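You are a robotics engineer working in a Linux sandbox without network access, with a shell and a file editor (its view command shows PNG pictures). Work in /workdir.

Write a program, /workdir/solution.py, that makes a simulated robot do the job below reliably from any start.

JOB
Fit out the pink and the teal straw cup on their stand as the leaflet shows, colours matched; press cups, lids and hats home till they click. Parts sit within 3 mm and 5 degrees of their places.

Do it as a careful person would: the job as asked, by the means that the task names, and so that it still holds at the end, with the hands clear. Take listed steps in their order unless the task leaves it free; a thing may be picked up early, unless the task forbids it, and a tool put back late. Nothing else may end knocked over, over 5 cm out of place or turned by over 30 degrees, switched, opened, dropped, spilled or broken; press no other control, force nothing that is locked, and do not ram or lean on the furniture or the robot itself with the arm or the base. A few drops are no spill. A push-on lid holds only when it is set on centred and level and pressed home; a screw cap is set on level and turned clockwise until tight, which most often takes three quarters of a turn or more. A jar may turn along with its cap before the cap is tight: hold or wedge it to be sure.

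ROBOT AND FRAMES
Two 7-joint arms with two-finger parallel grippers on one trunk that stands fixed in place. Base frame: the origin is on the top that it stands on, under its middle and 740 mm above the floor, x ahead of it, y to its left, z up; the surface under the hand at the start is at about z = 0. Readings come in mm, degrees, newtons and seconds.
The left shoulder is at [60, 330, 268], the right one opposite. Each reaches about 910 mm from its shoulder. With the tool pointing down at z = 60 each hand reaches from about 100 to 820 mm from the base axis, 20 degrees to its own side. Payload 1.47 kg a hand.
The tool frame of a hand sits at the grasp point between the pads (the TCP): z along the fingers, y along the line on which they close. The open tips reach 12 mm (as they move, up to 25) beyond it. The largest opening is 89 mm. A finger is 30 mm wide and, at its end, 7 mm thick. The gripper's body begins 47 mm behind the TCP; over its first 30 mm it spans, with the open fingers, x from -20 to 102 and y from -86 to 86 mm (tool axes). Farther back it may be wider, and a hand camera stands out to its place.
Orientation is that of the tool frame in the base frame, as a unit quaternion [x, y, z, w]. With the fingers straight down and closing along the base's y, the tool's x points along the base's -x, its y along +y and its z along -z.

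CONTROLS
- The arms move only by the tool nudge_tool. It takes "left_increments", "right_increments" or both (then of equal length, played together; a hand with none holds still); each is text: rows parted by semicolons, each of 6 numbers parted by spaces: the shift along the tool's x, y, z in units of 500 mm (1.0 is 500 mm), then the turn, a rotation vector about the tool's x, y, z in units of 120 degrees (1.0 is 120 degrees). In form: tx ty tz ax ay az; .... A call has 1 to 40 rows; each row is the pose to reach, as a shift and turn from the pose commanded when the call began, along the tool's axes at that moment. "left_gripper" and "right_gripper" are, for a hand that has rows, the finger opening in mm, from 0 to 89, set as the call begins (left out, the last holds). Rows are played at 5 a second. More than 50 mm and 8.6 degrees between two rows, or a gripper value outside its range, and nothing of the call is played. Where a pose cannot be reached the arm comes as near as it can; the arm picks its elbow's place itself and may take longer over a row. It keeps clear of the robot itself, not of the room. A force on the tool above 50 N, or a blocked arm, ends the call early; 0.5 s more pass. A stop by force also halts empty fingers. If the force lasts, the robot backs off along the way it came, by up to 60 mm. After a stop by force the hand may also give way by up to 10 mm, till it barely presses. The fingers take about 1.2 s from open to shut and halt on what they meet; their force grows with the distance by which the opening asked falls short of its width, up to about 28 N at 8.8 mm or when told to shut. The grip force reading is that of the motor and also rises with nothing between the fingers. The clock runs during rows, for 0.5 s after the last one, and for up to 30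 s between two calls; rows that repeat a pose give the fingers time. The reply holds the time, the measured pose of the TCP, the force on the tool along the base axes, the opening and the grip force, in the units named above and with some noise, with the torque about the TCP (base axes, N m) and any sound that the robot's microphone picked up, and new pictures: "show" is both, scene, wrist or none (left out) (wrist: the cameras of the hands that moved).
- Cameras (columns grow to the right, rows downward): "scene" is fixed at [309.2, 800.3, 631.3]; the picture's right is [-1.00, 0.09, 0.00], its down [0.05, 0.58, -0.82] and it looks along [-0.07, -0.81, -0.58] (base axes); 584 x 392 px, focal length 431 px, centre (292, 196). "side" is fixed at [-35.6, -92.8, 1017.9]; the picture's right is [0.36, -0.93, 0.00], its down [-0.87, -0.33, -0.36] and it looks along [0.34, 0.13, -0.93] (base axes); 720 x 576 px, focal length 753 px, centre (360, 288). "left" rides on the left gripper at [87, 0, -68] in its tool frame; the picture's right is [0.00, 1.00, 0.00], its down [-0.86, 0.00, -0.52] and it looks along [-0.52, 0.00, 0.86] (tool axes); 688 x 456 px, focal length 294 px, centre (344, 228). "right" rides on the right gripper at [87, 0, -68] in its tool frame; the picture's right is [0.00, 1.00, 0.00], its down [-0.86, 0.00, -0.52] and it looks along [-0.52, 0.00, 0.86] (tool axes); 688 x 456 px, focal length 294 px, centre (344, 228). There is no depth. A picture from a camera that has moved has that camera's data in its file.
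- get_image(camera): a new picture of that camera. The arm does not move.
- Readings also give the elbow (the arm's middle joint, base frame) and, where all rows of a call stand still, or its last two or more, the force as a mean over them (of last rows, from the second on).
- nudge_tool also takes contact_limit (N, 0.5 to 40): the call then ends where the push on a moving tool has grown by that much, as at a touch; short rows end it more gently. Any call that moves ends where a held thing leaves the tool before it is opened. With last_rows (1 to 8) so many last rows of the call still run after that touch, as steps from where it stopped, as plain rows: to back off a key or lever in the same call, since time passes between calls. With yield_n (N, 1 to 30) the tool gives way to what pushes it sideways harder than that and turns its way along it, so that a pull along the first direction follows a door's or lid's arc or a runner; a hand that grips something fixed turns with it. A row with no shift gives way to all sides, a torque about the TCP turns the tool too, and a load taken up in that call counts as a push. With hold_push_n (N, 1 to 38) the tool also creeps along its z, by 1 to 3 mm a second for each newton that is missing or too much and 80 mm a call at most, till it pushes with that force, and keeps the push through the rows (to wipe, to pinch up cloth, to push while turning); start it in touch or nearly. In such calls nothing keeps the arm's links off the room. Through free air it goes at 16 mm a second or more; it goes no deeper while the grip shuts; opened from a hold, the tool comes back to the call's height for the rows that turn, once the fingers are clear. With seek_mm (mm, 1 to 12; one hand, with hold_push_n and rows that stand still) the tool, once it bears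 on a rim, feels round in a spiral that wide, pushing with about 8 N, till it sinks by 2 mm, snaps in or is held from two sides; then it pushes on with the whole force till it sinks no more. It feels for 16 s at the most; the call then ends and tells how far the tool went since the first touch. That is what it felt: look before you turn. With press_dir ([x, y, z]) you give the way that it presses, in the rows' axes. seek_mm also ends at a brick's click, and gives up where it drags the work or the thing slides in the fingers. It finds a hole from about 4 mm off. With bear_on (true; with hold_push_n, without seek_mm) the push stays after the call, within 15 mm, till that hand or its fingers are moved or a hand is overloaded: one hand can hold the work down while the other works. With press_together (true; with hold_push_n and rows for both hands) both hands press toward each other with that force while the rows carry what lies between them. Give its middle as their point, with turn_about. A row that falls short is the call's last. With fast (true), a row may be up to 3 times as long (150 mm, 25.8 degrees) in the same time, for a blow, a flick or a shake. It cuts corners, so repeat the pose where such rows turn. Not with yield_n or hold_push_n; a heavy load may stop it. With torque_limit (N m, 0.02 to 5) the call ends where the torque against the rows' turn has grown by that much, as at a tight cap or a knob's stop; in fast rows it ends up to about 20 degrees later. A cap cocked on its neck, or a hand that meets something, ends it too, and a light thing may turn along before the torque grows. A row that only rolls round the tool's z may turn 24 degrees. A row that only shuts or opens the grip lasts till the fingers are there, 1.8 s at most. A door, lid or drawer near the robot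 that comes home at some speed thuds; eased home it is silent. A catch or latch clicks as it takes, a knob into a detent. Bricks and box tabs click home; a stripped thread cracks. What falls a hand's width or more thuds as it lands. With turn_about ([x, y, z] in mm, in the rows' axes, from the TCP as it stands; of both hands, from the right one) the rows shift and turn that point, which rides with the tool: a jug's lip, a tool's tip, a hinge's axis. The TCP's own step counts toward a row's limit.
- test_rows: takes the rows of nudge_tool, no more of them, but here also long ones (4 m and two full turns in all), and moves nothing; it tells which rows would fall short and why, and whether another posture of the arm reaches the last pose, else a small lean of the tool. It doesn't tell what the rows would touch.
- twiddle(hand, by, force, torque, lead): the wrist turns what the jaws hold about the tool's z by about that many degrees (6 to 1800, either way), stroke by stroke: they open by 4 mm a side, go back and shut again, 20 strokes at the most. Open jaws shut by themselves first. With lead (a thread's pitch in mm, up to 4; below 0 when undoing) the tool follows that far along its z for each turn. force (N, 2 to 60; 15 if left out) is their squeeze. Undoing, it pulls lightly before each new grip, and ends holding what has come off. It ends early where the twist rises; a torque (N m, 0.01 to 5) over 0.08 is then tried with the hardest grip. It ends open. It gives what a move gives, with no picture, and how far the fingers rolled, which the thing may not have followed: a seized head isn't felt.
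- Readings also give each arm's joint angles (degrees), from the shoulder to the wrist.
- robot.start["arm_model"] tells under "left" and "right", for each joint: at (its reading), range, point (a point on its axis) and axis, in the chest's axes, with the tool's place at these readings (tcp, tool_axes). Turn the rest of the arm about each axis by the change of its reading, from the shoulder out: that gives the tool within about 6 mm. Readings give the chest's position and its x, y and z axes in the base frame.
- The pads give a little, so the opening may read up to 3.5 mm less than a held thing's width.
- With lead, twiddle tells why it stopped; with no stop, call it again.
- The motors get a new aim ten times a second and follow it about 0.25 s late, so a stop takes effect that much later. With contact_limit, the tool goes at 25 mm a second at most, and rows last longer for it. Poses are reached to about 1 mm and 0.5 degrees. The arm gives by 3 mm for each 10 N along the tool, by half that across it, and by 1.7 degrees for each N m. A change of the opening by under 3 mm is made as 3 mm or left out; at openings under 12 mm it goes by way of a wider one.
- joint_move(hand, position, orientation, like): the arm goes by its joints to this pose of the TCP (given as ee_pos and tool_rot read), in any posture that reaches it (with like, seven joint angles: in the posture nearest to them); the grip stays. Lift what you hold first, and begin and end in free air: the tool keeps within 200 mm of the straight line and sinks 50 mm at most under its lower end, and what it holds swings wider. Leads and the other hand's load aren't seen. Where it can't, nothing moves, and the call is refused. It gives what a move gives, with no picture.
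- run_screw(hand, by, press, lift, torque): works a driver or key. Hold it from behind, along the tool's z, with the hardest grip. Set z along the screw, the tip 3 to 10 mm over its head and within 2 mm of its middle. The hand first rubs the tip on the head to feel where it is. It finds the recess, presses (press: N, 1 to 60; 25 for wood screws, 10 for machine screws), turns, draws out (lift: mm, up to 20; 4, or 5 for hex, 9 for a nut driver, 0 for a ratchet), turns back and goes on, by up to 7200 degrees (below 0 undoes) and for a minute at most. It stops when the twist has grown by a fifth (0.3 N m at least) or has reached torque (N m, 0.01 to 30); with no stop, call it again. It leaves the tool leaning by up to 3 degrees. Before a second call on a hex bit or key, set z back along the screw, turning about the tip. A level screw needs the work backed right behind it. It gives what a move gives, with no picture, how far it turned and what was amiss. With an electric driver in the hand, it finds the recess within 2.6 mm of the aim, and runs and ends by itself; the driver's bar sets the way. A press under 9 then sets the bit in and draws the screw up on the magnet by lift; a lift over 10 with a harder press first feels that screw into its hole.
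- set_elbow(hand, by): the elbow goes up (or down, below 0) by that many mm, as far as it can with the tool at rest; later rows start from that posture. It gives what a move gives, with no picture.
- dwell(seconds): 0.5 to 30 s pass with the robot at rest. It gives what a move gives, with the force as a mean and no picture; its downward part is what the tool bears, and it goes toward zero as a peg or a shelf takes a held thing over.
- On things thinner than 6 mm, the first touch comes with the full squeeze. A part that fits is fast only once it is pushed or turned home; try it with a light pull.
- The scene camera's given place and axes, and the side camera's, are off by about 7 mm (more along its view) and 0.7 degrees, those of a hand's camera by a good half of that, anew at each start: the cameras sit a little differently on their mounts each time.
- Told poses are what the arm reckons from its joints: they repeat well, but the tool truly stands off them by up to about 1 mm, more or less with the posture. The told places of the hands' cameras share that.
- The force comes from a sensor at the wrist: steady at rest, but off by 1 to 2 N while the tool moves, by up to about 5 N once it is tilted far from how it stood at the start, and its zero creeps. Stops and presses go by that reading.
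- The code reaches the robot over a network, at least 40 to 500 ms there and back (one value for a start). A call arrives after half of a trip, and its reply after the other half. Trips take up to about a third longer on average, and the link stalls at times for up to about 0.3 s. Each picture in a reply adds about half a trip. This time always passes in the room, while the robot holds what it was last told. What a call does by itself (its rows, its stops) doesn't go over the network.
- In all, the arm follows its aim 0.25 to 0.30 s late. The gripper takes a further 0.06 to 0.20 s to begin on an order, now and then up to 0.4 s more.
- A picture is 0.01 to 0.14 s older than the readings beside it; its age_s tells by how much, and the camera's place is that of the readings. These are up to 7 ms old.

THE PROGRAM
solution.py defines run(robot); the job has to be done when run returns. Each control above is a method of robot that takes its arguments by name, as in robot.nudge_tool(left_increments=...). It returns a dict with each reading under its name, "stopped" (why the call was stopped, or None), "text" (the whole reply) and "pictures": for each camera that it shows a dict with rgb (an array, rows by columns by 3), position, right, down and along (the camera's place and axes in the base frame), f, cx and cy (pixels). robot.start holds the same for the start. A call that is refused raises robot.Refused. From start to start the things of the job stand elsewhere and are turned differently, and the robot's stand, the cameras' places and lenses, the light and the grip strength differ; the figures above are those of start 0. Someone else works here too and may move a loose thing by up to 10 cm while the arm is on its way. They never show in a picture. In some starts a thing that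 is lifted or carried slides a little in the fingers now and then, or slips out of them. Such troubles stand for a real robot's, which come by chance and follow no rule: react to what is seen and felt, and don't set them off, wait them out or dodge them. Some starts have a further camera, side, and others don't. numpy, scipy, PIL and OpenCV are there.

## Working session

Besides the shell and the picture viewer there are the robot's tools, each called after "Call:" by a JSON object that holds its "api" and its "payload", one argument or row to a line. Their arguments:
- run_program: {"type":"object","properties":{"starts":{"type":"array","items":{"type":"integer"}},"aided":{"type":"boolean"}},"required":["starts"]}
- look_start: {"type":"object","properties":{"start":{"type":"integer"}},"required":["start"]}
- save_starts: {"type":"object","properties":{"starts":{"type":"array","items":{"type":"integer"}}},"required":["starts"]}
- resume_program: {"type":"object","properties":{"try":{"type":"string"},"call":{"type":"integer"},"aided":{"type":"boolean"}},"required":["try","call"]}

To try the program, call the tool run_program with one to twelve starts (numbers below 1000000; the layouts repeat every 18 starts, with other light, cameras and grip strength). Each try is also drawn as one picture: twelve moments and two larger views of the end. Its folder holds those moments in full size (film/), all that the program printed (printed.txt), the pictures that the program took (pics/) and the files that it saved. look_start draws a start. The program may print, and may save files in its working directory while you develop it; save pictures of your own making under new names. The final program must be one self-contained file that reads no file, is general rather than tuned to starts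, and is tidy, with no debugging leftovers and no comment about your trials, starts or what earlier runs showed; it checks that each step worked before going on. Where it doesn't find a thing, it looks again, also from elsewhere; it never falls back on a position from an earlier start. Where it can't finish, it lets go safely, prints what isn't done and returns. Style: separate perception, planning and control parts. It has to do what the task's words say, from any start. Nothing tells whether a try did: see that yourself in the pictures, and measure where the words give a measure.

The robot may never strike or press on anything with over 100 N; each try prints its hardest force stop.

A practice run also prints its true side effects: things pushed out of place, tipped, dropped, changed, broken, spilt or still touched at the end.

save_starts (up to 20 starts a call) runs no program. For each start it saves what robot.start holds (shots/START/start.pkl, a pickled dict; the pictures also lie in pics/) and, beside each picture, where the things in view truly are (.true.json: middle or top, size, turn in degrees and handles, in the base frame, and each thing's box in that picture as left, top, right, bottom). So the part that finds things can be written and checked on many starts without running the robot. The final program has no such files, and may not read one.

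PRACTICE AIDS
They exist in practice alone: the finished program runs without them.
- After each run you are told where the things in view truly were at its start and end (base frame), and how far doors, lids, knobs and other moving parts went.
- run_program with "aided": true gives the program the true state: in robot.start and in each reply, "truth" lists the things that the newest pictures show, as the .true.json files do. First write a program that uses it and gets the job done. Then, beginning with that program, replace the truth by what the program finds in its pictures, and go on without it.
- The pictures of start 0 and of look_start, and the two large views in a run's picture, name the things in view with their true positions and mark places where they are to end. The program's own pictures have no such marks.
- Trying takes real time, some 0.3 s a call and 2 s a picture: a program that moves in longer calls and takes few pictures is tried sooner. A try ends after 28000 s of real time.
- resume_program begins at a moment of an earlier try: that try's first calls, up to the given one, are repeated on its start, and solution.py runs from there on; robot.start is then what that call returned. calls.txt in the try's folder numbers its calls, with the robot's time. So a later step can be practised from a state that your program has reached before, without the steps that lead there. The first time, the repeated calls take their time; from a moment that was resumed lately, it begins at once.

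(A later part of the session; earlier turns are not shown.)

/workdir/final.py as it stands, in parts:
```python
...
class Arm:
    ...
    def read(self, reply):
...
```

```bash
cd /workdir && find runs -name replies.txt | wc -l; find runs -name replies.txt -print0 | xargs -0 grep -h 'heard' | sed 's/[0-9.]\+/N/g' | cut -c1-200 | sort | uniq -c | sort -rn | head -30; sed -n 262,300p src/80_job.py; sed -n 360,470p src/80_job.py
```

```text
122
      8 #N nudge_tool {'left_increments': 'N rows to [N, N, N, N, N, N]', 'contact_limit': N} N [N, -N, N] [-N, N, N] [N, N, N] N N STOP stopped in row N (left hand): the force on the tool changed by as much 
      7 #N nudge_tool {'left_increments': 'N rows to [N, N, N, N, N, N]', 'contact_limit': N} N [N, N, N] [-N, N, N] [-N, N, N] N N STOP stopped in row N (left hand): the force on the tool changed by as much 
      6 #N nudge_tool {'left_increments': 'N rows to [N, N, N, N, N, N]', 'contact_limit': N} N [N, N, N] [-N, N, N] [N, N, N] N N STOP stopped in row N (left hand): the force on the tool changed by as much a
      6 #N nudge_tool {'left_increments': 'N rows to [N, N, N, N, N, N]', 'contact_limit': N} N [N, N, N] [-N, N, N] [N, N, -N] N N STOP stopped in row N (left hand): the force on the tool changed by as much 
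      4 #N nudge_tool {'left_increments': 'N rows to [N, N, N, N, N, N]', 'left_gripper': N} N [N, N, N] [N, N, -N] [-N, N, N] N N  ["left joints allow a turn about the tool's z of: [N, -N]", 'heard: thud']
      4 #N nudge_tool {'left_increments': 'N rows to [N, N, N, N, N, N]', 'contact_limit': N} N [N, N, N] [-N, N, N] [N, N, N] N N [N, -N, N, N, N, N, N] STOP stopped in row N (left hand): the force on the to
      4 #N nudge_tool {'left_increments': 'N rows to [N, N, N, N, N, N]', 'contact_limit': N} N [N, N, N] [-N, N, N] [N, -N, N] N N STOP stopped in row N (left hand): the force on the tool changed by as much 
      4 #N nudge_tool {'left_increments': 'N rows to [N, N, N, N, N, N]', 'contact_limit': N} N [N, -N, N] [-N, N, N] [N, -N, N] N N STOP stopped in row N (left hand): the force on the tool changed by as much
      4 #N nudge_tool {'left_increments': 'N rows to [N, N, N, -N, N, N]', 'contact_limit': N} N [N, N, N] [-N, N, N] [N, N, N] N N STOP stopped in row N (left hand): the force on the tool changed by as much 
      3 #N nudge_tool {'left_increments': 'N rows to [N, N, N, N, N, N]', 'left_gripper': N} N [N, N, N] [N, N, N] [-N, N, N] N N  ["left joints allow a turn about the tool's z of: [N, -N]", 'heard: thud']
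      3 #N nudge_tool {'left_increments': 'N rows to [N, N, N, N, N, N]', 'contact_limit': N} N [N, N, N] [-N, N, N] [N, N, N] N N [N, N, N, N, -N, N, N] STOP stopped in row N (left hand): the force on the to
      3 #N nudge_tool {'left_increments': 'N rows to [N, N, N, N, N, N]', 'contact_limit': N} N [N, -N, N] [-N, N, N] [N, N, N] N N [N, N, N, N, -N, N, N] STOP stopped in row N (left hand): the force on the t
      3 #N nudge_tool {'left_increments': 'N rows to [N, N, N, N, N, -N]', 'contact_limit': N} N [N, -N, N] [-N, N, N] [N, N, N] N N STOP stopped in row N (left hand): the force on the tool changed by as much
      3 #N nudge_tool {'left_increments': 'N rows to [N, N, N, -N, N, N]', 'contact_limit': N} N [N, -N, N] [-N, N, N] [N, -N, N] N N STOP stopped in row N (left hand): the force on the tool changed by as muc
      3 #N nudge_tool {'left_increments': 'N rows to [N, N, N, -N, -N, -N]', 'contact_limit': N} N [N, N, N] [-N, N, N] [-N, N, N] N N STOP stopped in row N (left hand): the force on the tool changed by as mu
      2 #N nudge_tool {'right_increments': 'N rows to [N, N, N, N, N, N]', 'right_gripper': N} N [N, -N, N] [N, -N, -N] [N, N, -N] N N  ["right joints allow a turn about the tool's z of: [N, -N]", 'heard: thu
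      2 #N nudge_tool {'right_increments': 'N rows to [N, N, N, N, N, N]', 'contact_limit': N} N [N, N, N] [-N, -N, N] [-N, N, -N] N N STOP stopped in row N (right hand): the force on the tool changed by as m
      2 #N nudge_tool {'left_increments': 'N rows to [N, N, N, N, N, N]', 'contact_limit': N} N [N, N, N] [N, N, N] [N, -N, N] N N STOP stopped in row N (left hand): the force on the tool changed by as much a
      2 #N nudge_tool {'left_increments': 'N rows to [N, N, N, N, N, N]', 'contact_limit': N} N [N, N, N] [-N, N, N] [N, N, -N] N N [N, -N, N, N, N, N, N] STOP stopped in row N (left hand): the force on the t
      2 #N nudge_tool {'left_increments': 'N rows to [N, N, N, N, N, N]', 'contact_limit': N} N [N, N, N] [-N, N, N] [N, -N, N] N N [N, -N, N, N, N, N, N] STOP stopped in row N (left hand): the force on the t
      2 #N nudge_tool {'left_increments': 'N rows to [N, N, N, N, N, N]', 'contact_limit': N} N [N, N, N] [-N, N, N] [-N, N, -N] N N STOP stopped in row N (left hand): the force on the tool changed by as much
      2 #N nudge_tool {'left_increments': 'N rows to [N, N, N, N, N, N]', 'contact_limit': N} N [N, N, N] [-N, N, N] [-N, -N, N] N N STOP stopped in row N (left hand): the force on the tool changed by as much
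      2 #N nudge_tool {'left_increments': 'N rows to [N, N, N, N, N, N]', 'contact_limit': N} N [N, N, N] [-N, N, N] [-N, -N, -N] N N STOP stopped in row N (left hand): the force on the tool changed by as muc
      2 #N nudge_tool {'left_increments': 'N rows to [N, N, N, N, N, N]', 'contact_limit': N} N [N, N, N] [-N, -N, N] [N, N, -N] N N STOP stopped in row N (left hand): the force on the tool changed by as much
      2 #N nudge_tool {'left_increments': 'N rows to [N, N, N, N, N, N]', 'contact_limit': N} N [N, -N, N] [N, N, N] [-N, N, N] N N STOP stopped in row N (left hand): the force on the tool changed by as much 
      2 #N nudge_tool {'left_increments': 'N rows to [N, N, N, N, N, N]', 'contact_limit': N} N [N, -N, N] [-N, N, N] [-N, N, N] N N STOP stopped in row N (left hand): the force on the tool changed by as much
      2 #N nudge_tool {'left_increments': 'N rows to [N, N, N, N, N, N]', 'contact_limit': N} N [N, -N, N] [-N, N, N] [-N, -N, N] N N STOP stopped in row N (left hand): the force on the tool changed by as muc
      2 #N nudge_tool {'left_increments': 'N rows to [N, N, N, -N, N, N]', 'contact_limit': N} N [N, N, N] [-N, N, N] [N, N, -N] N N STOP stopped in row N (left hand): the force on the tool changed by as much
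      2 #N nudge_tool {'left_increments': 'N rows to [N, N, N, -N, N, N]', 'contact_limit': N} N [N, -N, N] [-N, N, N] [N, N, -N] N N STOP stopped in row N (left hand): the force on the tool changed by as muc
      2 #N nudge_tool {'left_increments': 'N rows to [N, N, N, -N, -N, N]', 'contact_limit': N} N [N, -N, N] [-N, N, N] [N, N, N] N N STOP stopped in row N (left hand): the force on the tool changed by as muc
        worker.descend(grasp.way)
        views.append(worker.look())
        verdicts = {still_there(part, each, self.world.things) for each in (views[1:], views)}
        if False in verdicts or True not in verdicts:
            self.review(part.middle)
            raise Mishap(f'the {part.name} is not seen where it was')
        change = twist_between(planned @ grasp.hold, part.pose @ grasp.hold)
        if np.linalg.norm(change[:3]) > 5 or np.linalg.norm(change[3:]) > np.radians(8):
            shunned.pop()
            raise Mishap(f'the {part.name} has moved')
        self.microphone.clicked = False
        worker.seize(part, grasp)
        shunned.clear()
        return direct

    def check_round(self, part, views):
        """Makes sure that the things near a part are still where the plan has them."""
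        for thing in [self.stand] + self.loose():
            if (np.linalg.norm(thing.middle - part.middle) < 220
                    and still_there(thing, views, self.world.things, 0.17) is False):
                self.review(thing.middle)
                raise Mishap(f'the {thing.name} is not where it was')

    def put_down(self, worker):
        """Puts the held part down where it can be taken again."""
        arm, part = worker.arm, worker.arm.load
        self.helper_of(worker).park()
        worker.rise()
        views = [worker.look()]
        follow_slide(part, arm.pose, arm.width, worker.pinch, views, self.world.things)
        way = worker.travel(worker.ways_to_rest())
        worker.descend(way)
        worker.check_load()
        rest = moved(way.tool @ part.grip, -Z * HOVER)
        arm.feel(moved(way.tool, -Z * (HOVER + 6)), TOUCH, 3)
        worker.let_go()
        part.pose = rest

    # Fitting it
            if np.linalg.norm(error[:2]) < 4 and np.linalg.norm(error[3:]) < np.radians(3):
                break
            arm.glide(worker.tool_for(goal, kind.entry + HOVER), 8)
        return goal

    def check_fitted(self, part, colour, views):
        """Raises a Mishap unless the views show the part at its place. One that has clicked
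        only has to be seen there."""
        kind, stack, clicked = KINDS[part.name], self.stacks[colour], self.microphone.clicked
        follow_stack(stack, views, self.world.things)
        part.pose = place = nearest_turn(kind, place_of(kind, colour, stack), part.pose)
        found = find_fitted(part, views, self.world.things)
        note('result', part, _true(part), 'off', _tw(place, part.pose), found)  #DEV
        if found.refutes(CLICKED_SUPPORT if clicked else LEAST_SUPPORT):
            raise Mishap(f'the {kind.name} is not seen at its place')
        if not clicked and not sits_right(part, place):
            raise Mishap(f'the {kind.name} does not sit right')

    def press_home(self, kind, colour, force, turns=range(0, 360, 15)):
        """Presses a fitted part from above, with the nearest hand that can; that worker."""
        stack = self.stacks[colour]
        place = upright_place(kind, stack)
        for worker in sorted(self.workers.values(), key=lambda each: each.parked):
            self.helper_of(worker).park()
            try:
                worker.poise(kind, place, np.array(turns))
            except NoWay:
                continue
            follow_stack(stack, [worker.look()], self.world.things)
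            worker.press(kind, upright_place(kind, stack), force)
            return worker
        raise NoWay(f'no way to press the {kind.name}')

    def make_click(self, kind, colour):
        """Presses a part harder and harder till it clicks. If it never does, it is not fitted."""
        for force in PRESS_FORCES:
            if not self.microphone.clicked:
                self.press_home(kind, colour, force)
        if not self.microphone.clicked:
            del self.stacks[colour][kind.name]
            raise Mishap(f'the {kind.name} does not click')

    def straighten(self, colour):
        """Stands a leaning straw up. A pinch on its hat, from the side that it leans to,
        brings both onto the cup's axis."""
        stack, hat, things = self.stacks[colour], KINDS['hat'], self.world.things
        watchers = [each for each in self.workers.values() if not each.parked]
        for tries_left in range(3, -1, -1):
            views = [each.look() for each in watchers]
            (x, y), sure = find_lean(stack, views, things)
            if not sure:
                (x, y), _ = find_lean(stack, views + self.inspect(hat, colour), things)
            stack['hat'].pose = moved(upright_place(hat, stack), (x, y, 0))
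            note('lean', round(x, 1), round(y, 1), _true(stack['hat']), _true(stack['lid']), sure)  #DEV
            if np.hypot(x, y) < MOST_LEAN:
                return
            if tries_left:
                turns = np.degrees(np.arctan2(y, x)) + np.array([90, 270, 78, 102, 258, 282])
                with suppress(NoWay):
                    watchers = self.post_watch(self.press_home(hat, colour, 0, turns), hat, colour)
        print(f'The {COLOUR_NAMES[colour]} hat stays {np.hypot(x, y):.1f} mm off its axis.')

    # The steps

    def step(self, kind, colour):
        """Fits one part, looking and trying again after a mishap."""
        stack, shunned, failed_deliveries = self.stacks[colour], [], 0
        self.microphone.clicked, reason = False, f'the {kind.name} could not be taken well'
        for _ in range(ATTEMPTS):
            try:
                self.notice_slip()
                if self.lacks(kind, colour):
                    self.recover(kind, colour)
                if kind.name not in stack:
                    if self.holder() is None:
                        failed_deliveries = 0 if self.take(kind, colour, shunned) else 2
                    if failed_deliveries >= 2:
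                        self.put_down(self.holder())
                        continue
                    failed_deliveries += 1
                    self.deliver(self.holder(), kind, colour)
                if kind.purchase:
                    self.make_click(kind, colour)
                if kind.name == 'hat':
                    self.straighten(colour)
                return
            except (Mishap, NoWay, self.robot.Refused) as trouble:
                note('TROUBLE', repr(trouble))  #DEV
                print(f'Setback at the {COLOUR_NAMES[colour]} {kind.name}: {trouble}.')
                reason = trouble
        raise Unfinished(reason)

    def notice_slip(self):
        """A part that has left the fingers is lost."""
        worker = self.holder()
        if worker is not None and not worker.still_holds():
            self.world.things.remove(worker.arm.load)
            worker.forget_load()

    def clear_away(self):
        """Puts down what is held and takes the hands away from the work."""
        for worker in sorted(self.workers.values(), key=lambda each: each.arm.load is None):
            try:
                if worker.arm.load is not None and worker.still_holds():
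                    self.put_down(worker)
                worker.park()
            except Exception as trouble:
                note_trace()  #DEV
                print(f'While clearing away: {trouble}.')

    def work(self):
```

```bash
cd /workdir && find runs -name replies.txt -print0 | xargs -0 grep -oh "heard: [^'\"]*" | sed 's/[0-9.]\+/N/g' | cut -c1-120 | sort | uniq -c | sort -rn | head -30; find runs -name replies.txt -print0 | xargs -0 grep -l "heard: [^'\"]*pop" | head
```

```text
    530 heard: snap
     40 heard: thud
      5 heard: thud, thud
      1 heard: snap, pop
runs/043_start430/replies.txt
```

```bash
cd /workdir && grep -n "heard: [^'\"]*pop" -B3 -A8 runs/043_start430/replies.txt | cut -c1-330; grep -E 'TROUBLE|LEANT|DROP|strays|END|EXC|in place|pushed|pressed' runs/043_start430/dev.txt | cut -c1-150 | head -60
```

```text
665-#668 nudge_tool {'left_increments': '1 rows to [3.0, 0.7, 0.0, -0.0, -0.0, 0.0]'} 1262.0 [273.3, 115.0, 265.0] [-0.3, -0.9, -0.6] [0.15, -0.04, 0.0] 32.9 0.0 [6.2, -41.1, 30.3, 140.9, 20.0, 77.0, -49.9]  ["left joints allow a turn about the tool's z of: [220.0, -210.0]"]
666-#669 nudge_tool {'left_increments': '12 rows to [0.0, 0.0, 56.9, -0.0, 0.0, -0.0]', 'contact_limit': 4.0} 1265.0 [273.6, 114.9, 208.0] [-0.2, -0.8, -0.4] [0.13, -0.03, 0.01] 32.9 0.0 [7.3, -39.0, 33.2, 148.8, 22.1, 67.0, -49.9]  ["left joints allow a turn about the tool's z of: [210.0, -220.0]"]
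667-#670 nudge_tool {'left_increments': '2 rows to [0.0, 0.0, 0.0, 0.0, 0.0, 0.0]', 'left_gripper': 9.0} 1267.3 [273.6, 115.0, 207.8] [-0.1, -0.9, -0.4] [0.14, -0.02, 0.01] 17.8 24.2 [7.3, -39.0, 33.2, 148.9, 22.1, 66.9, -49.9]  ["left joints allow a turn about the tool's z of: [210.0, -220.0]"]
668:#671 nudge_tool {'left_increments': '10 rows to [0.0, 0.0, 18.2, 0.0, 0.0, 0.0]', 'contact_limit': 26} 1269.9 [275.9, 111.6, 201.9] [-3.1, -1.0, 20.6] [0.17, 0.01, 0.01] 17.0 23.3 [7.6, -38.4, 33.8, 149.7, 22.6, 64.7, -49.8]  ["left joints allow a turn about the tool's z of: [210.0, -230.0]", 'heard: snap, pop']
669-#672 dwell {'seconds': 0.5} 1271.0 [275.9, 111.6, 201.0] [-2.4, 0.9, 22.8] [0.21, -0.04, 0.01] 16.6 23.1 [7.6, -38.3, 33.8, 149.8, 22.6, 64.5, -49.8]  ['heard: snap']
670-#673 nudge_tool {'left_increments': '1 rows to [0.0, 0.0, -11.0, 0.0, 0.0, 0.0]'} 1271.9 [273.5, 114.8, 201.8] [0.2, -1.8, 1.6] [0.05, -0.1, 0.01] 16.6 23.1 [7.8, -38.7, 33.3, 149.8, 22.4, 65.5, -49.8]  ["left joints allow a turn about the tool's z of: [210.0, -230.0]"]
671-#674 nudge_tool {'left_increments': '2 rows to [0.0, 0.0, 0.0, 0.0, 0.0, 0.0]', 'left_gripper': 33.0} 1273.3 [273.6, 114.8, 200.9] [-0.2, -0.9, -0.2] [0.14, -0.05, 0.01] 33.3 0.0 [7.6, -38.3, 33.7, 149.6, 22.0, 65.6, -49.5]  ["left joints allow a turn about the tool's z of: [210.0, -230.0]"]
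672-#675 nudge_tool {'left_increments': '6 rows to [-0.0, 0.0, -64.1, 0.0, 0.0, 0.0]'} 1275.2 [273.5, 114.8, 265.4] [-0.3, -0.8, -0.2] [0.14, -0.05, 0.0] 33.3 0.0 [6.4, -40.9, 30.3, 140.8, 19.7, 76.9, -49.6]  ["left joints allow a turn about the tool's z of: [220.0, -210.0]"]
673-#676 dwell {'seconds': 0.5} 1276.3 [273.5, 114.8, 265.0] [-0.3, -0.9, -0.3] [0.15, -0.06, 0.0] 33.3 0.1 [6.4, -40.9, 30.3, 140.8, 19.7, 76.9, -49.6]  []
674-#677 get_image {'camera': 'left'}  
675-#678 nudge_tool {'left_increments': '2 rows to [0.0, 0.0, 0.0, 0.0, 0.0, 0.0]', 'left_gripper': 89.0} 1279.3 [273.5, 114.7, 265.0] [-0.2, -0.9, -0.3] [0.13, -0.04, 0.0] 88.8 0.0 [6.4, -40.9, 30.3, 140.8, 19.7, 76.9, -49.6]  ["left joints allow a turn about the tool's z of: [220.0, -210.0]"]
676-#679 joint_move {'hand': 'left'} 1282.8 [291.7, 190.4, 272.6] [-0.2, -0.8, -0.2] [0.04, 0.02, -0.01] 88.8 0.1 [0.1, -41.2, 0.2, 149.8, 35.9, 83.7, 67.4]  []
#125 TROUBLE Mishap('the cup is not where it was')
#161 pushed 2.3 False
#180 pressed -1.0 [-1.3, -0.7, 2.1] 48.1 True
#216 pushed 1.6 False
#232 pressed -1.1 [-0.9, -0.3, 1.6] 48.8 True
#343 pushed 0.6 True
#379 TROUBLE Mishap('the lid is not seen where it was')
#409 pushed -0.1 True
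#424 TROUBLE Mishap('the straw has moved')
#533 pushed 5.9 False
#539 TROUBLE Mishap('the charm does not sit right')
#609 pushed 5.3 False
#655 pushed -1.0 False
#671 pressed -6.3 [-3.1, -1.0, 20.6] 17.0 True
#736 pushed 0.5 True
#763 END cpu 466
```

```bash
cd /workdir && cp -r src src_v14 && cp solution.py final_v14.py && cmp solution.py final.py && grep -c DEV solution.py; python -c "import ast;ast.parse(open('solution.py').read())"
```

```text
0
```

Call:
{"api": "run_program", "payload": {
  "starts": [445,446,447,448,449,450,451,452,453,454]
}}

```text
start 445: the program ran to its end; ended at 1268 s after 696 calls; force stops 0; side effects: none; picture: runs/049_start445/film.png
truly, at the start (base frame, mm): white cup stand middle [300.0, -4.0, 13.0], turned 176.0 degrees; pink cup boot middle [224.0, -174.0, 21.0], turned -122.0 degrees; pink handle ring middle [418.0, -227.0, 40.0], turned -98.0 degrees; pink straw middle [404.0, -367.0, 91.0], turned -98.0 degrees; snowflake charm middle [238.0, -253.0, 21.0], turned -98.0 degrees; teal cup boot middle [259.0, 198.0, 21.0], turned -86.0 degrees; teal handle ring middle [427.0, 234.0, 40.0], turned -86.0 degrees; teal straw middle [423.0, 374.0, 91.0], turned -86.0 degrees; snowflake charm middle [250.0, 273.0, 21.0], turned -86.0 degrees; pink glitter cup middle [301.0, -327.0, 35.0], turned -36.0 degrees; pink cup lid middle [327.0, -235.0, 17.0], turned -98.0 degrees; pink straw hat middle [228.0, -327.0, 22.0], turned -98.0 degrees; teal glitter cup middle [340.0, 353.0, 66.0], turned -86.0 degrees; teal cup lid middle [336.0, 248.0, 17.0], turned -86.0 degrees; teal straw hat middle [205.0, 353.0, 14.0], turned 79.0 degrees; pink parts board middle [327.0, -265.0, 32.0], turned -98.0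 degrees
truly, at the end (base frame, mm): white cup stand middle [300.0, -4.0, 13.0], turned 176.0 degrees; pink cup boot middle [368.0, -10.0, 29.0], turned -157.0 degrees; pink handle ring middle [369.0, -9.0, 100.0], turned -4.0 degrees; pink straw middle [369.0, -10.0, 113.0], turned -42.0 degrees; snowflake charm middle [369.0, -10.0, 149.0], turned -125.0 degrees; teal cup boot middle [233.0, 1.0, 29.0], turned -91.0 degrees; teal handle ring middle [233.0, 1.0, 100.0], turned 175.0 degrees; teal straw middle [232.0, 1.0, 113.0], turned -125.0 degrees; snowflake charm middle [233.0, 1.0, 149.0], turned -124.0 degrees; pink glitter cup middle [368.0, -10.0, 78.0], turned 51.0 degrees; pink cup lid middle [368.0, -10.0, 136.0], turned -42.0 degrees; pink straw hat middle [368.0, -10.0, 199.0], turned -73.0 degrees; teal glitter cup middle [233.0, 1.0, 78.0], turned -148.0 degrees; teal cup lid middle [233.0, 1.0, 136.0], turned -136.0 degrees; teal straw hat middle [233.0, 1.0, 199.0], turned 82.0 degrees; pink parts board middle [327.0, -265.0, 32.0], turned -98.0 degrees
Setback at the pink boot: the ring is not where it was.
Setback at the pink cup: the cup is not where it was.

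start 446: the program ran to its end; ended at 1312 s after 668 calls; force stops 0; side effects: none; picture: runs/049_start446/film.png
truly, at the start (base frame, mm): white cup stand middle [227.0, -34.0, 13.0], turned -21.0 degrees; pink cup boot middle [179.0, -184.0, 19.0], turned -147.0 degrees; pink handle ring middle [352.0, -262.0, 40.0], turned -88.0 degrees; pink straw middle [362.0, -402.0, 91.0], turned -88.0 degrees; snowflake charm middle [179.0, -319.0, 21.0], turned -88.0 degrees; teal cup boot middle [201.0, 130.0, 21.0], turned 43.0 degrees; teal handle ring middle [378.0, 174.0, 40.0], turned -89.0 degrees; teal straw middle [381.0, 314.0, 91.0], turned -89.0 degrees; snowflake charm middle [202.0, 222.0, 21.0], turned -89.0 degrees; pink glitter cup middle [277.0, -390.0, 66.0], turned -88.0 degrees; pink cup lid middle [271.0, -256.0, 17.0], turned 7.0 degrees; pink straw hat middle [333.0, -395.0, 15.0], turned -67.0 degrees; teal glitter cup middle [296.0, 298.0, 66.0], turned -89.0 degrees; teal cup lid middle [297.0, 192.0, 17.0], turned 1.0 degrees; teal straw hat middle [201.0, 297.0, 22.0], turned -89.0 degrees; leaflet middle [574.0, -84.0, 133.0], turned -87.0 degrees
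truly, at the end (base frame, mm): white cup stand middle [227.0, -34.0, 13.0], turned -21.0 degrees; pink cup boot middle [163.0, -10.0, 29.0], turned -145.0 degrees; pink handle ring middle [164.0, -11.0, 100.0], turned -21.0 degrees; pink straw middle [164.0, -10.0, 113.0], turned -19.0 degrees; snowflake charm middle [163.0, -11.0, 149.0], turned -21.0 degrees; teal cup boot middle [290.0, -58.0, 29.0], turned 83.0 degrees; teal handle ring middle [291.0, -58.0, 100.0], turned 159.0 degrees; teal straw middle [290.0, -57.0, 113.0], turned -153.0 degrees; snowflake charm middle [290.0, -58.0, 149.0], turned -81.0 degrees; pink glitter cup middle [163.0, -10.0, 78.0], turned -63.0 degrees; pink cup lid middle [163.0, -10.0, 136.0], turned 121.0 degrees; pink straw hat middle [163.0, -11.0, 199.0], turned 31.0 degrees; teal glitter cup middle [290.0, -58.0, 78.0], turned -154.0 degrees; teal cup lid middle [290.0, -58.0, 136.0], turned -171.0 degrees; teal straw hat middle [290.0, -58.0, 199.0], turned -123.0 degrees; pink parts board middle [269.0, -315.0, 32.0], turned -88.0 degrees
Setback at the pink boot: the boot is not seen where it was.

start 447: the program ran to its end; ended at 1179 s after 661 calls; force stops 0; side effects: none; picture: runs/049_start447/film.png
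truly, at the start (base frame, mm): white cup stand middle [336.0, 60.0, 13.0], turned -177.0 degrees; pink cup boot middle [231.0, -74.0, 21.0], turned -12.0 degrees; pink handle ring middle [413.0, -120.0, 40.0], turned -90.0 degrees; pink straw middle [418.0, -260.0, 91.0], turned -90.0 degrees; snowflake charm middle [238.0, -170.0, 21.0], turned -90.0 degrees; teal cup boot middle [231.0, 279.0, 21.0], turned -53.0 degrees; teal handle ring middle [419.0, 328.0, 40.0], turned -91.0 degrees; teal straw middle [426.0, 467.0, 91.0], turned -91.0 degrees; snowflake charm middle [245.0, 380.0, 21.0], turned -91.0 degrees; pink glitter cup middle [360.0, -234.0, 35.0], turned 68.0 degrees; pink cup lid middle [315.0, -96.0, 17.0], turned 82.0 degrees; pink straw hat middle [315.0, -34.0, 7.0], turned 134.0 degrees; teal glitter cup middle [364.0, 457.0, 35.0], turned 160.0 degrees; teal cup lid middle [329.0, 349.0, 17.0], turned -91.0 degrees; teal straw hat middle [219.0, 431.0, 15.0], turned 160.0 degrees; pink parts board middle [328.0, -170.0, 32.0], turned -90.0 degrees
truly, at the end (base frame, mm): white cup stand middle [336.0, 60.0, 13.0], turned -177.0 degrees; pink cup boot middle [405.0, 63.0, 29.0], turned 35.0 degrees; pink handle ring middle [404.0, 63.0, 100.0], turned 3.0 degrees; pink straw middle [404.0, 64.0, 113.0], turned -43.0 degrees; snowflake charm middle [405.0, 64.0, 151.0], turned -179.0 degrees; teal cup boot middle [269.0, 55.0, 29.0], turned -65.0 degrees; teal handle ring middle [269.0, 55.0, 100.0], turned -177.0 degrees; teal straw middle [268.0, 56.0, 113.0], turned -166.0 degrees; snowflake charm middle [269.0, 55.0, 149.0], turned -176.0 degrees; pink glitter cup middle [405.0, 63.0, 78.0], turned 29.0 degrees; pink cup lid middle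 [404.0, 64.0, 138.0], turned 100.0 degrees; pink straw hat middle [404.0, 64.0, 199.0], turned -97.0 degrees; teal glitter cup middle [269.0, 55.0, 78.0], turned -19.0 degrees; teal cup lid middle [269.0, 55.0, 136.0], turned -163.0 degrees; teal straw hat middle [269.0, 55.0, 199.0], turned 10.0 degrees; teal parts board middle [335.0, 379.0, 32.0], turned -91.0 degrees
Setback at the pink cup: the cup is not where it was.

start 448: the program ran to its end; ended at 1468 s after 863 calls; force stops 0; side effects: none; picture: runs/049_start448/film.png
truly, at the start (base frame, mm): white cup stand middle [302.0, 54.0, 13.0], turned -65.0 degrees; pink cup boot middle [238.0, -153.0, 21.0], turned -100.0 degrees; pink handle ring middle [402.0, -206.0, 40.0], turned -100.0 degrees; pink straw middle [383.0, -345.0, 91.0], turned -100.0 degrees; snowflake charm middle [221.0, -226.0, 21.0], turned -100.0 degrees; teal cup boot middle [243.0, 255.0, 21.0], turned -90.0 degrees; teal handle ring middle [413.0, 280.0, 40.0], turned -90.0 degrees; teal straw middle [418.0, 420.0, 91.0], turned -90.0 degrees; snowflake charm middle [238.0, 330.0, 21.0], turned -90.0 degrees; pink glitter cup middle [313.0, -292.0, 35.0], turned -7.0 degrees; pink cup lid middle [309.0, -211.0, 17.0], turned -100.0 degrees; pink straw hat middle [208.0, -300.0, 22.0], turned -100.0 degrees; teal glitter cup middle [333.0, 405.0, 66.0], turned -90.0 degrees; teal cup lid middle [323.0, 300.0, 17.0], turned -90.0 degrees; teal straw hat middle [180.0, 396.0, 7.0], turned 153.0 degrees; teal parts board middle [328.0, 330.0, 32.0], turned -90.0 degrees
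truly, at the end (base frame, mm): white cup stand middle [302.0, 54.0, 13.0], turned -65.0 degrees; pink cup boot middle [272.0, 116.0, 29.0], turned -135.0 degrees; pink handle ring middle [273.0, 115.0, 100.0], turned -65.0 degrees; pink straw middle [272.0, 115.0, 113.0], turned -25.0 degrees; snowflake charm middle [273.0, 116.0, 149.0], turned -124.0 degrees; teal cup boot middle [330.0, -8.0, 29.0], turned -127.0 degrees; teal handle ring middle [330.0, -8.0, 100.0], turned 115.0 degrees; teal straw middle [330.0, -8.0, 113.0], turned -171.0 degrees; snowflake charm middle [330.0, -8.0, 149.0], turned 115.0 degrees; pink glitter cup middle [272.0, 116.0, 78.0], turned 43.0 degrees; pink cup lid middle [272.0, 116.0, 136.0], turned -121.0 degrees; pink straw hat middle [272.0, 116.0, 199.0], turned -130.0 degrees; teal glitter cup middle [330.0, -8.0, 78.0], turned -169.0 degrees; teal cup lid middle [330.0, -8.0, 136.0], turned -110.0 degrees; teal straw hat middle [330.0, -8.0, 199.0], turned -105.0 degrees; pink parts board middle [309.0, -241.0, 32.0], turned -100.0 degrees
Setback at the pink cup: the cup is not where it was.
Setback at the teal charm: the charm does not go in.

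start 449: the program ran to its end; ended at 1268 s after 627 calls; force stops 0; side effects: none; picture: runs/049_start449/film.png
truly, at the start (base frame, mm): white cup stand middle [399.0, 58.0, 13.0], turned -96.0 degrees; pink cup boot middle [235.0, -122.0, 21.0], turned 66.0 degrees; pink handle ring middle [429.0, -167.0, 40.0], turned -88.0 degrees; pink straw middle [439.0, -307.0, 91.0], turned -88.0 degrees; snowflake charm middle [256.0, -223.0, 21.0], turned -88.0 degrees; teal cup boot middle [214.0, 251.0, 21.0], turned -89.0 degrees; teal handle ring middle [383.0, 280.0, 40.0], turned -89.0 degrees; teal straw middle [384.0, 420.0, 91.0], turned -89.0 degrees; snowflake charm middle [207.0, 326.0, 21.0], turned -89.0 degrees; pink glitter cup middle [353.0, -295.0, 66.0], turned -88.0 degrees; pink cup lid middle [340.0, -152.0, 17.0], turned 2.0 degrees; pink straw hat middle [289.0, -272.0, 16.0], turned 146.0 degrees; teal glitter cup middle [313.0, 400.0, 35.0], turned 179.0 degrees; teal cup lid middle [293.0, 298.0, 17.0], turned -89.0 degrees; teal straw hat middle [255.0, 355.0, 15.0], turned -152.0 degrees; teal parts board middle [297.0, 328.0, 32.0], turned -89.0 degrees
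truly, at the end (base frame, mm): white cup stand middle [399.0, 58.0, 13.0], turned -96.0 degrees; pink cup boot middle [405.0, 125.0, 29.0], turned -29.0 degrees; pink handle ring middle [405.0, 125.0, 100.0], turned 84.0 degrees; pink straw middle [405.0, 125.0, 113.0], turned -20.0 degrees; snowflake charm middle [406.0, 125.0, 149.0], turned -156.0 degrees; teal cup boot middle [392.0, -10.0, 29.0], turned -109.0 degrees; teal handle ring middle [392.0, -10.0, 100.0], turned -96.0 degrees; teal straw middle [392.0, -11.0, 113.0], turned -170.0 degrees; snowflake charm middle [392.0, -10.0, 149.0], turned -95.0 degrees; pink glitter cup middle [405.0, 125.0, 78.0], turned -19.0 degrees; pink cup lid middle [405.0, 125.0, 136.0], turned 41.0 degrees; pink straw hat middle [406.0, 125.0, 199.0], turned -90.0 degrees; teal glitter cup middle [392.0, -10.0, 78.0], turned 73.0 degrees; teal cup lid middle [392.0, -10.0, 136.0], turned -80.0 degrees; teal straw hat middle [392.0, -10.0, 199.0], turned 76.0 degrees; pink parts board middle [346.0, -220.0, 32.0], turned -88.0 degrees
Setback at the pink cup: the cup has moved.

start 450: the program ran to its end; ended at 1374 s after 650 calls; force stops 0; side effects: none; picture: runs/049_start450/film.png
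truly, at the start (base frame, mm): white cup stand middle [231.0, 64.0, 13.0], turned 9.0 degrees; pink cup boot middle [151.0, -158.0, 21.0], turned -108.0 degrees; pink handle ring middle [367.0, -218.0, 35.0], turned 74.0 degrees; pink straw middle [365.0, -302.0, 91.0], turned -85.0 degrees; snowflake charm middle [178.0, -229.0, 21.0], turned -85.0 degrees; teal cup boot middle [277.0, 193.0, 19.0], turned -17.0 degrees; teal handle ring middle [363.0, 280.0, 40.0], turned -90.0 degrees; teal straw middle [368.0, 420.0, 91.0], turned -90.0 degrees; snowflake charm middle [188.0, 330.0, 21.0], turned -90.0 degrees; pink glitter cup middle [280.0, -295.0, 66.0], turned -85.0 degrees; pink cup lid middle [260.0, -191.0, 17.0], turned -85.0 degrees; pink straw hat middle [200.0, -284.0, 16.0], turned 16.0 degrees; teal glitter cup middle [283.0, 405.0, 66.0], turned -90.0 degrees; teal cup lid middle [273.0, 300.0, 17.0], turned -90.0 degrees; teal straw hat middle [225.0, 377.0, 15.0], turned 155.0 degrees; leaflet middle [528.0, 26.0, 133.0], turned -90.0 degrees
truly, at the end (base frame, mm): white cup stand middle [231.0, 64.0, 13.0], turned 9.0 degrees; pink cup boot middle [163.0, 54.0, 29.0], turned -145.0 degrees; pink handle ring middle [163.0, 54.0, 100.0], turned -172.0 degrees; pink straw middle [162.0, 54.0, 113.0], turned 4.0 degrees; snowflake charm middle [163.0, 54.0, 149.0], turned -49.0 degrees; teal cup boot middle [297.0, 75.0, 29.0], turned -44.0 degrees; teal handle ring middle [298.0, 75.0, 100.0], turned -171.0 degrees; teal straw middle [296.0, 74.0, 113.0], turned -158.0 degrees; snowflake charm middle [297.0, 74.0, 149.0], turned -171.0 degrees; pink glitter cup middle [163.0, 54.0, 78.0], turned 73.0 degrees; pink cup lid middle [163.0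, 54.0, 136.0], turned 43.0 degrees; pink straw hat middle [163.0, 54.0, 199.0], turned 2.0 degrees; teal glitter cup middle [297.0, 75.0, 78.0], turned -172.0 degrees; teal cup lid middle [297.0, 75.0, 136.0], turned -171.0 degrees; teal straw hat middle [297.0, 75.0, 199.0], turned 23.0 degrees; teal parts board middle [278.0, 330.0, 32.0], turned -90.0 degrees
Setback at the pink straw: the straw has moved.

start 451: the program ran to its end; ended at 1303 s after 671 calls; force stops 0; side effects: none; picture: runs/049_start451/film.png
truly, at the start (base frame, mm): white cup stand middle [328.0, 26.0, 13.0], turned 5.0 degrees; pink cup boot middle [243.0, -145.0, 21.0], turned -90.0 degrees; pink handle ring middle [413.0, -170.0, 40.0], turned -90.0 degrees; pink straw middle [418.0, -310.0, 91.0], turned -90.0 degrees; snowflake charm middle [238.0, -220.0, 21.0], turned -90.0 degrees; teal cup boot middle [219.0, 193.0, 19.0], turned 80.0 degrees; teal handle ring middle [409.0, 276.0, 40.0], turned -91.0 degrees; teal straw middle [416.0, 416.0, 91.0], turned -91.0 degrees; snowflake charm middle [235.0, 330.0, 21.0], turned -91.0 degrees; pink glitter cup middle [333.0, -295.0, 66.0], turned -90.0 degrees; pink cup lid middle [323.0, -190.0, 17.0], turned -90.0 degrees; pink straw hat middle [288.0, -75.0, 7.0], turned -135.0 degrees; teal glitter cup middle [331.0, 403.0, 66.0], turned -91.0 degrees; teal cup lid middle [320.0, 325.0, 17.0], turned 113.0 degrees; teal straw hat middle [263.0, 177.0, 7.0], turned 40.0 degrees; pink parts board middle [328.0, -220.0, 32.0], turned -90.0 degrees
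truly, at the end (base frame, mm): white cup stand middle [328.0, 26.0, 13.0], turned 5.0 degrees; pink cup boot middle [261.0, 22.0, 29.0], turned -115.0 degrees; pink handle ring middle [261.0, 22.0, 100.0], turned 4.0 degrees; pink straw middle [261.0, 21.0, 113.0], turned -22.0 degrees; snowflake charm middle [260.0, 22.0, 149.0], turned -55.0 degrees; teal cup boot middle [396.0, 32.0, 29.0], turned 130.0 degrees; teal handle ring middle [396.0, 32.0, 100.0], turned -176.0 degrees; teal straw middle [395.0, 31.0, 113.0], turned -145.0 degrees; snowflake charm middle [396.0, 32.0, 149.0], turned -116.0 degrees; pink glitter cup middle [261.0, 22.0, 78.0], turned -41.0 degrees; pink cup lid middle [261.0, 22.0, 136.0], turned -56.0 degrees; pink straw hat middle [261.0, 22.0, 199.0], turned -34.0 degrees; teal glitter cup middle [396.0, 32.0, 78.0], turned -147.0 degrees; teal cup lid middle [396.0, 32.0, 136.0], turned 71.0 degrees; teal straw hat middle [396.0, 32.0, 199.0], turned -106.0 degrees; pink parts board middle [328.0, -220.0, 32.0], turned -90.0 degrees

start 452: the program ran to its end; ended at 1363 s after 664 calls; force stops 0; side effects: none; picture: runs/049_start452/film.png
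truly, at the start (base frame, mm): white cup stand middle [345.0, -40.0, 13.0], turned -93.0 degrees; pink cup boot middle [224.0, -189.0, 20.0], turned 157.0 degrees; pink handle ring middle [413.0, -270.0, 40.0], turned -90.0 degrees; pink straw middle [418.0, -410.0, 91.0], turned -90.0 degrees; snowflake charm middle [238.0, -320.0, 21.0], turned -90.0 degrees; teal cup boot middle [207.0, 170.0, 21.0], turned -96.0 degrees; teal handle ring middle [379.0, 177.0, 40.0], turned -96.0 degrees; teal straw middle [398.0, 316.0, 91.0], turned -96.0 degrees; snowflake charm middle [210.0, 245.0, 21.0], turned -96.0 degrees; pink glitter cup middle [297.0, -391.0, 35.0], turned 136.0 degrees; pink cup lid middle [323.0, -290.0, 17.0], turned -90.0 degrees; pink straw hat middle [175.0, -371.0, 7.0], turned -65.0 degrees; teal glitter cup middle [239.0, 326.0, 35.0], turned 108.0 degrees; teal cup lid middle [291.0, 206.0, 17.0], turned -96.0 degrees; teal straw hat middle [257.0, 152.0, 15.0], turned 174.0 degrees; teal parts board middle [299.0, 236.0, 32.0], turned -96.0 degrees
truly, at the end (base frame, mm): white cup stand middle [345.0, -40.0, 13.0], turned -93.0 degrees; pink cup boot middle [348.0, 28.0, 29.0], turned 138.0 degrees; pink handle ring middle [347.0, 28.0, 100.0], turned 88.0 degrees; pink straw middle [347.0, 29.0, 113.0], turned -4.0 degrees; snowflake charm middle [347.0, 28.0, 149.0], turned -92.0 degrees; teal cup boot middle [342.0, -108.0, 29.0], turned -52.0 degrees; teal handle ring middle [343.0, -108.0, 100.0], turned 89.0 degrees; teal straw middle [343.0, -107.0, 113.0], turned 170.0 degrees; snowflake charm middle [342.0, -108.0, 149.0], turned -33.0 degrees; pink glitter cup middle [348.0, 28.0, 78.0], turned 17.0 degrees; pink cup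 lid middle [348.0, 28.0, 136.0], turned -122.0 degrees; pink straw hat middle [347.0, 28.0, 199.0], turned 103.0 degrees; teal glitter cup middle [342.0, -108.0, 78.0], turned -123.0 degrees; teal cup lid middle [342.0, -108.0, 136.0], turned 8.0 degrees; teal straw hat middle [342.0, -108.0, 199.0], turned 109.0 degrees; pink parts board middle [328.0, -320.0, 32.0], turned -90.0 degrees
Setback at the pink cup: the cup is not where it was.

start 453: the program ran to its end; ended at 1527 s after 707 calls; force stops 0; side effects: none; picture: runs/049_start453/film.png
truly, at the start (base frame, mm): white cup stand middle [289.0, 3.0, 13.0], turned 173.0 degrees; pink cup boot middle [243.0, -195.0, 21.0], turned -90.0 degrees; pink handle ring middle [413.0, -220.0, 40.0], turned -90.0 degrees; pink straw middle [418.0, -360.0, 91.0], turned -90.0 degrees; snowflake charm middle [238.0, -270.0, 21.0], turned -90.0 degrees; teal cup boot middle [225.0, 256.0, 21.0], turned -103.0 degrees; teal handle ring middle [320.0, 180.0, 31.0], turned -17.0 degrees; teal straw middle [434.0, 376.0, 91.0], turned -103.0 degrees; snowflake charm middle [238.0, 330.0, 21.0], turned -103.0 degrees; pink glitter cup middle [329.0, -304.0, 35.0], turned -8.0 degrees; pink cup lid middle [329.0, -218.0, 17.0], turned 11.0 degrees; pink straw hat middle [238.0, -345.0, 22.0], turned -90.0 degrees; teal glitter cup middle [322.0, 364.0, 35.0], turned -47.0 degrees; teal cup lid middle [314.0, 281.0, 17.0], turned -103.0 degrees; teal straw hat middle [374.0, 283.0, 15.0], turned -162.0 degrees; pink parts board middle [328.0, -270.0, 32.0], turned -90.0 degrees
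truly, at the end (base frame, mm): white cup stand middle [289.0, 3.0, 13.0], turned 173.0 degrees; pink cup boot middle [357.0, -5.0, 29.0], turned -111.0 degrees; pink handle ring middle [357.0, -4.0, 100.0], turned -7.0 degrees; pink straw middle [357.0, -5.0, 113.0], turned -37.0 degrees; snowflake charm middle [357.0, -5.0, 149.0], turned 53.0 degrees; teal cup boot middle [223.0, 11.0, 29.0], turned -141.0 degrees; teal handle ring middle [223.0, 11.0, 100.0], turned -6.0 degrees; teal straw middle [222.0, 11.0, 113.0], turned -163.0 degrees; snowflake charm middle [223.0, 11.0, 149.0], turned 174.0 degrees; pink glitter cup middle [357.0, -5.0, 78.0], turned 61.0 degrees; pink cup lid middle [357.0, -5.0, 136.0], turned 38.0 degrees; pink straw hat middle [358.0, -4.0, 199.0], turned -67.0 degrees; teal glitter cup middle [223.0, 11.0, 78.0], turned 69.0 degrees; teal cup lid middle [223.0, 11.0, 136.0], turned -171.0 degrees; teal straw hat middle [223.0, 11.0, 199.0], turned 8.0 degrees; pink parts board middle [328.0, -270.0, 32.0], turned -90.0 degrees
Setback at the pink cup: the cup is not where it was.
Setback at the pink lid: the lid is not seen where it was.

start 454: the program ran to its end; ended at 1245 s after 641 calls; force stops 0; side effects: none; picture: runs/049_start454/film.png
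truly, at the start (base frame, mm): white cup stand middle [286.0, 5.0, 13.0], turned 104.0 degrees; pink cup boot middle [428.0, -166.0, 21.0], turned -73.0 degrees; pink handle ring middle [435.0, -255.0, 21.0], turned -174.0 degrees; pink straw middle [418.0, -360.0, 91.0], turned -90.0 degrees; snowflake charm middle [238.0, -270.0, 21.0], turned -90.0 degrees; teal cup boot middle [244.0, 204.0, 21.0], turned -90.0 degrees; teal handle ring middle [414.0, 229.0, 40.0], turned -90.0 degrees; teal straw middle [419.0, 369.0, 91.0], turned -90.0 degrees; snowflake charm middle [239.0, 279.0, 21.0], turned -90.0 degrees; pink glitter cup middle [333.0, -345.0, 66.0], turned -90.0 degrees; pink cup lid middle [326.0, -274.0, 17.0], turned -90.0 degrees; pink straw hat middle [269.0, -327.0, 15.0], turned -103.0 degrees; teal glitter cup middle [358.0, 356.0, 35.0], turned -108.0 degrees; teal cup lid middle [324.0, 249.0, 17.0], turned -90.0 degrees; teal straw hat middle [239.0, 354.0, 22.0], turned -90.0 degrees; leaflet middle [611.0, 31.0, 133.0], turned -96.0 degrees
truly, at the end (base frame, mm): white cup stand middle [286.0, 5.0, 13.0], turned 104.0 degrees; pink cup boot middle [303.0, -61.0, 29.0], turned -108.0 degrees; pink handle ring middle [303.0, -61.0, 100.0], turned -76.0 degrees; pink straw middle [303.0, -60.0, 113.0], turned -46.0 degrees; snowflake charm middle [303.0, -61.0, 149.0], turned -75.0 degrees; teal cup boot middle [269.0, 72.0, 29.0], turned -92.0 degrees; teal handle ring middle [270.0, 72.0, 100.0], turned -76.0 degrees; teal straw middle [269.0, 72.0, 113.0], turned -151.0 degrees; snowflake charm middle [269.0, 71.0, 149.0], turned -136.0 degrees; pink glitter cup middle [303.0, -61.0, 78.0], turned -31.0 degrees; pink cup lid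 middle [303.0, -61.0, 136.0], turned -31.0 degrees; pink straw hat middle [303.0, -61.0, 199.0], turned 6.0 degrees; teal glitter cup middle [269.0, 72.0, 78.0], turned -5.0 degrees; teal cup lid middle [269.0, 72.0, 136.0], turned -136.0 degrees; teal straw hat middle [270.0, 71.0, 199.0], turned -178.0 degrees; pink parts board middle [328.0, -270.0, 32.0], turned -90.0 degrees
Setback at the pink boot: the boot is held askew.
```

```bash
cd /workdir && cmp solution.py final_v14.py && echo same && ls runs/049_start447 && wc -l runs/049_start447/calls.txt && cat runs/049_start447/printed.txt && head -5 runs/049_start447/calls.txt | cut -c1-250
```

```text
same
calls.txt
film
film.png
pics
printed.txt
solution.py
661 runs/049_start447/calls.txt
Setback at the pink cup: the cup is not where it was.
1 1.9 s joint_move
2 3.0 s joint_move
3 4.5 s joint_move
4 5.6 s dwell
5 5.7 s get_image
```

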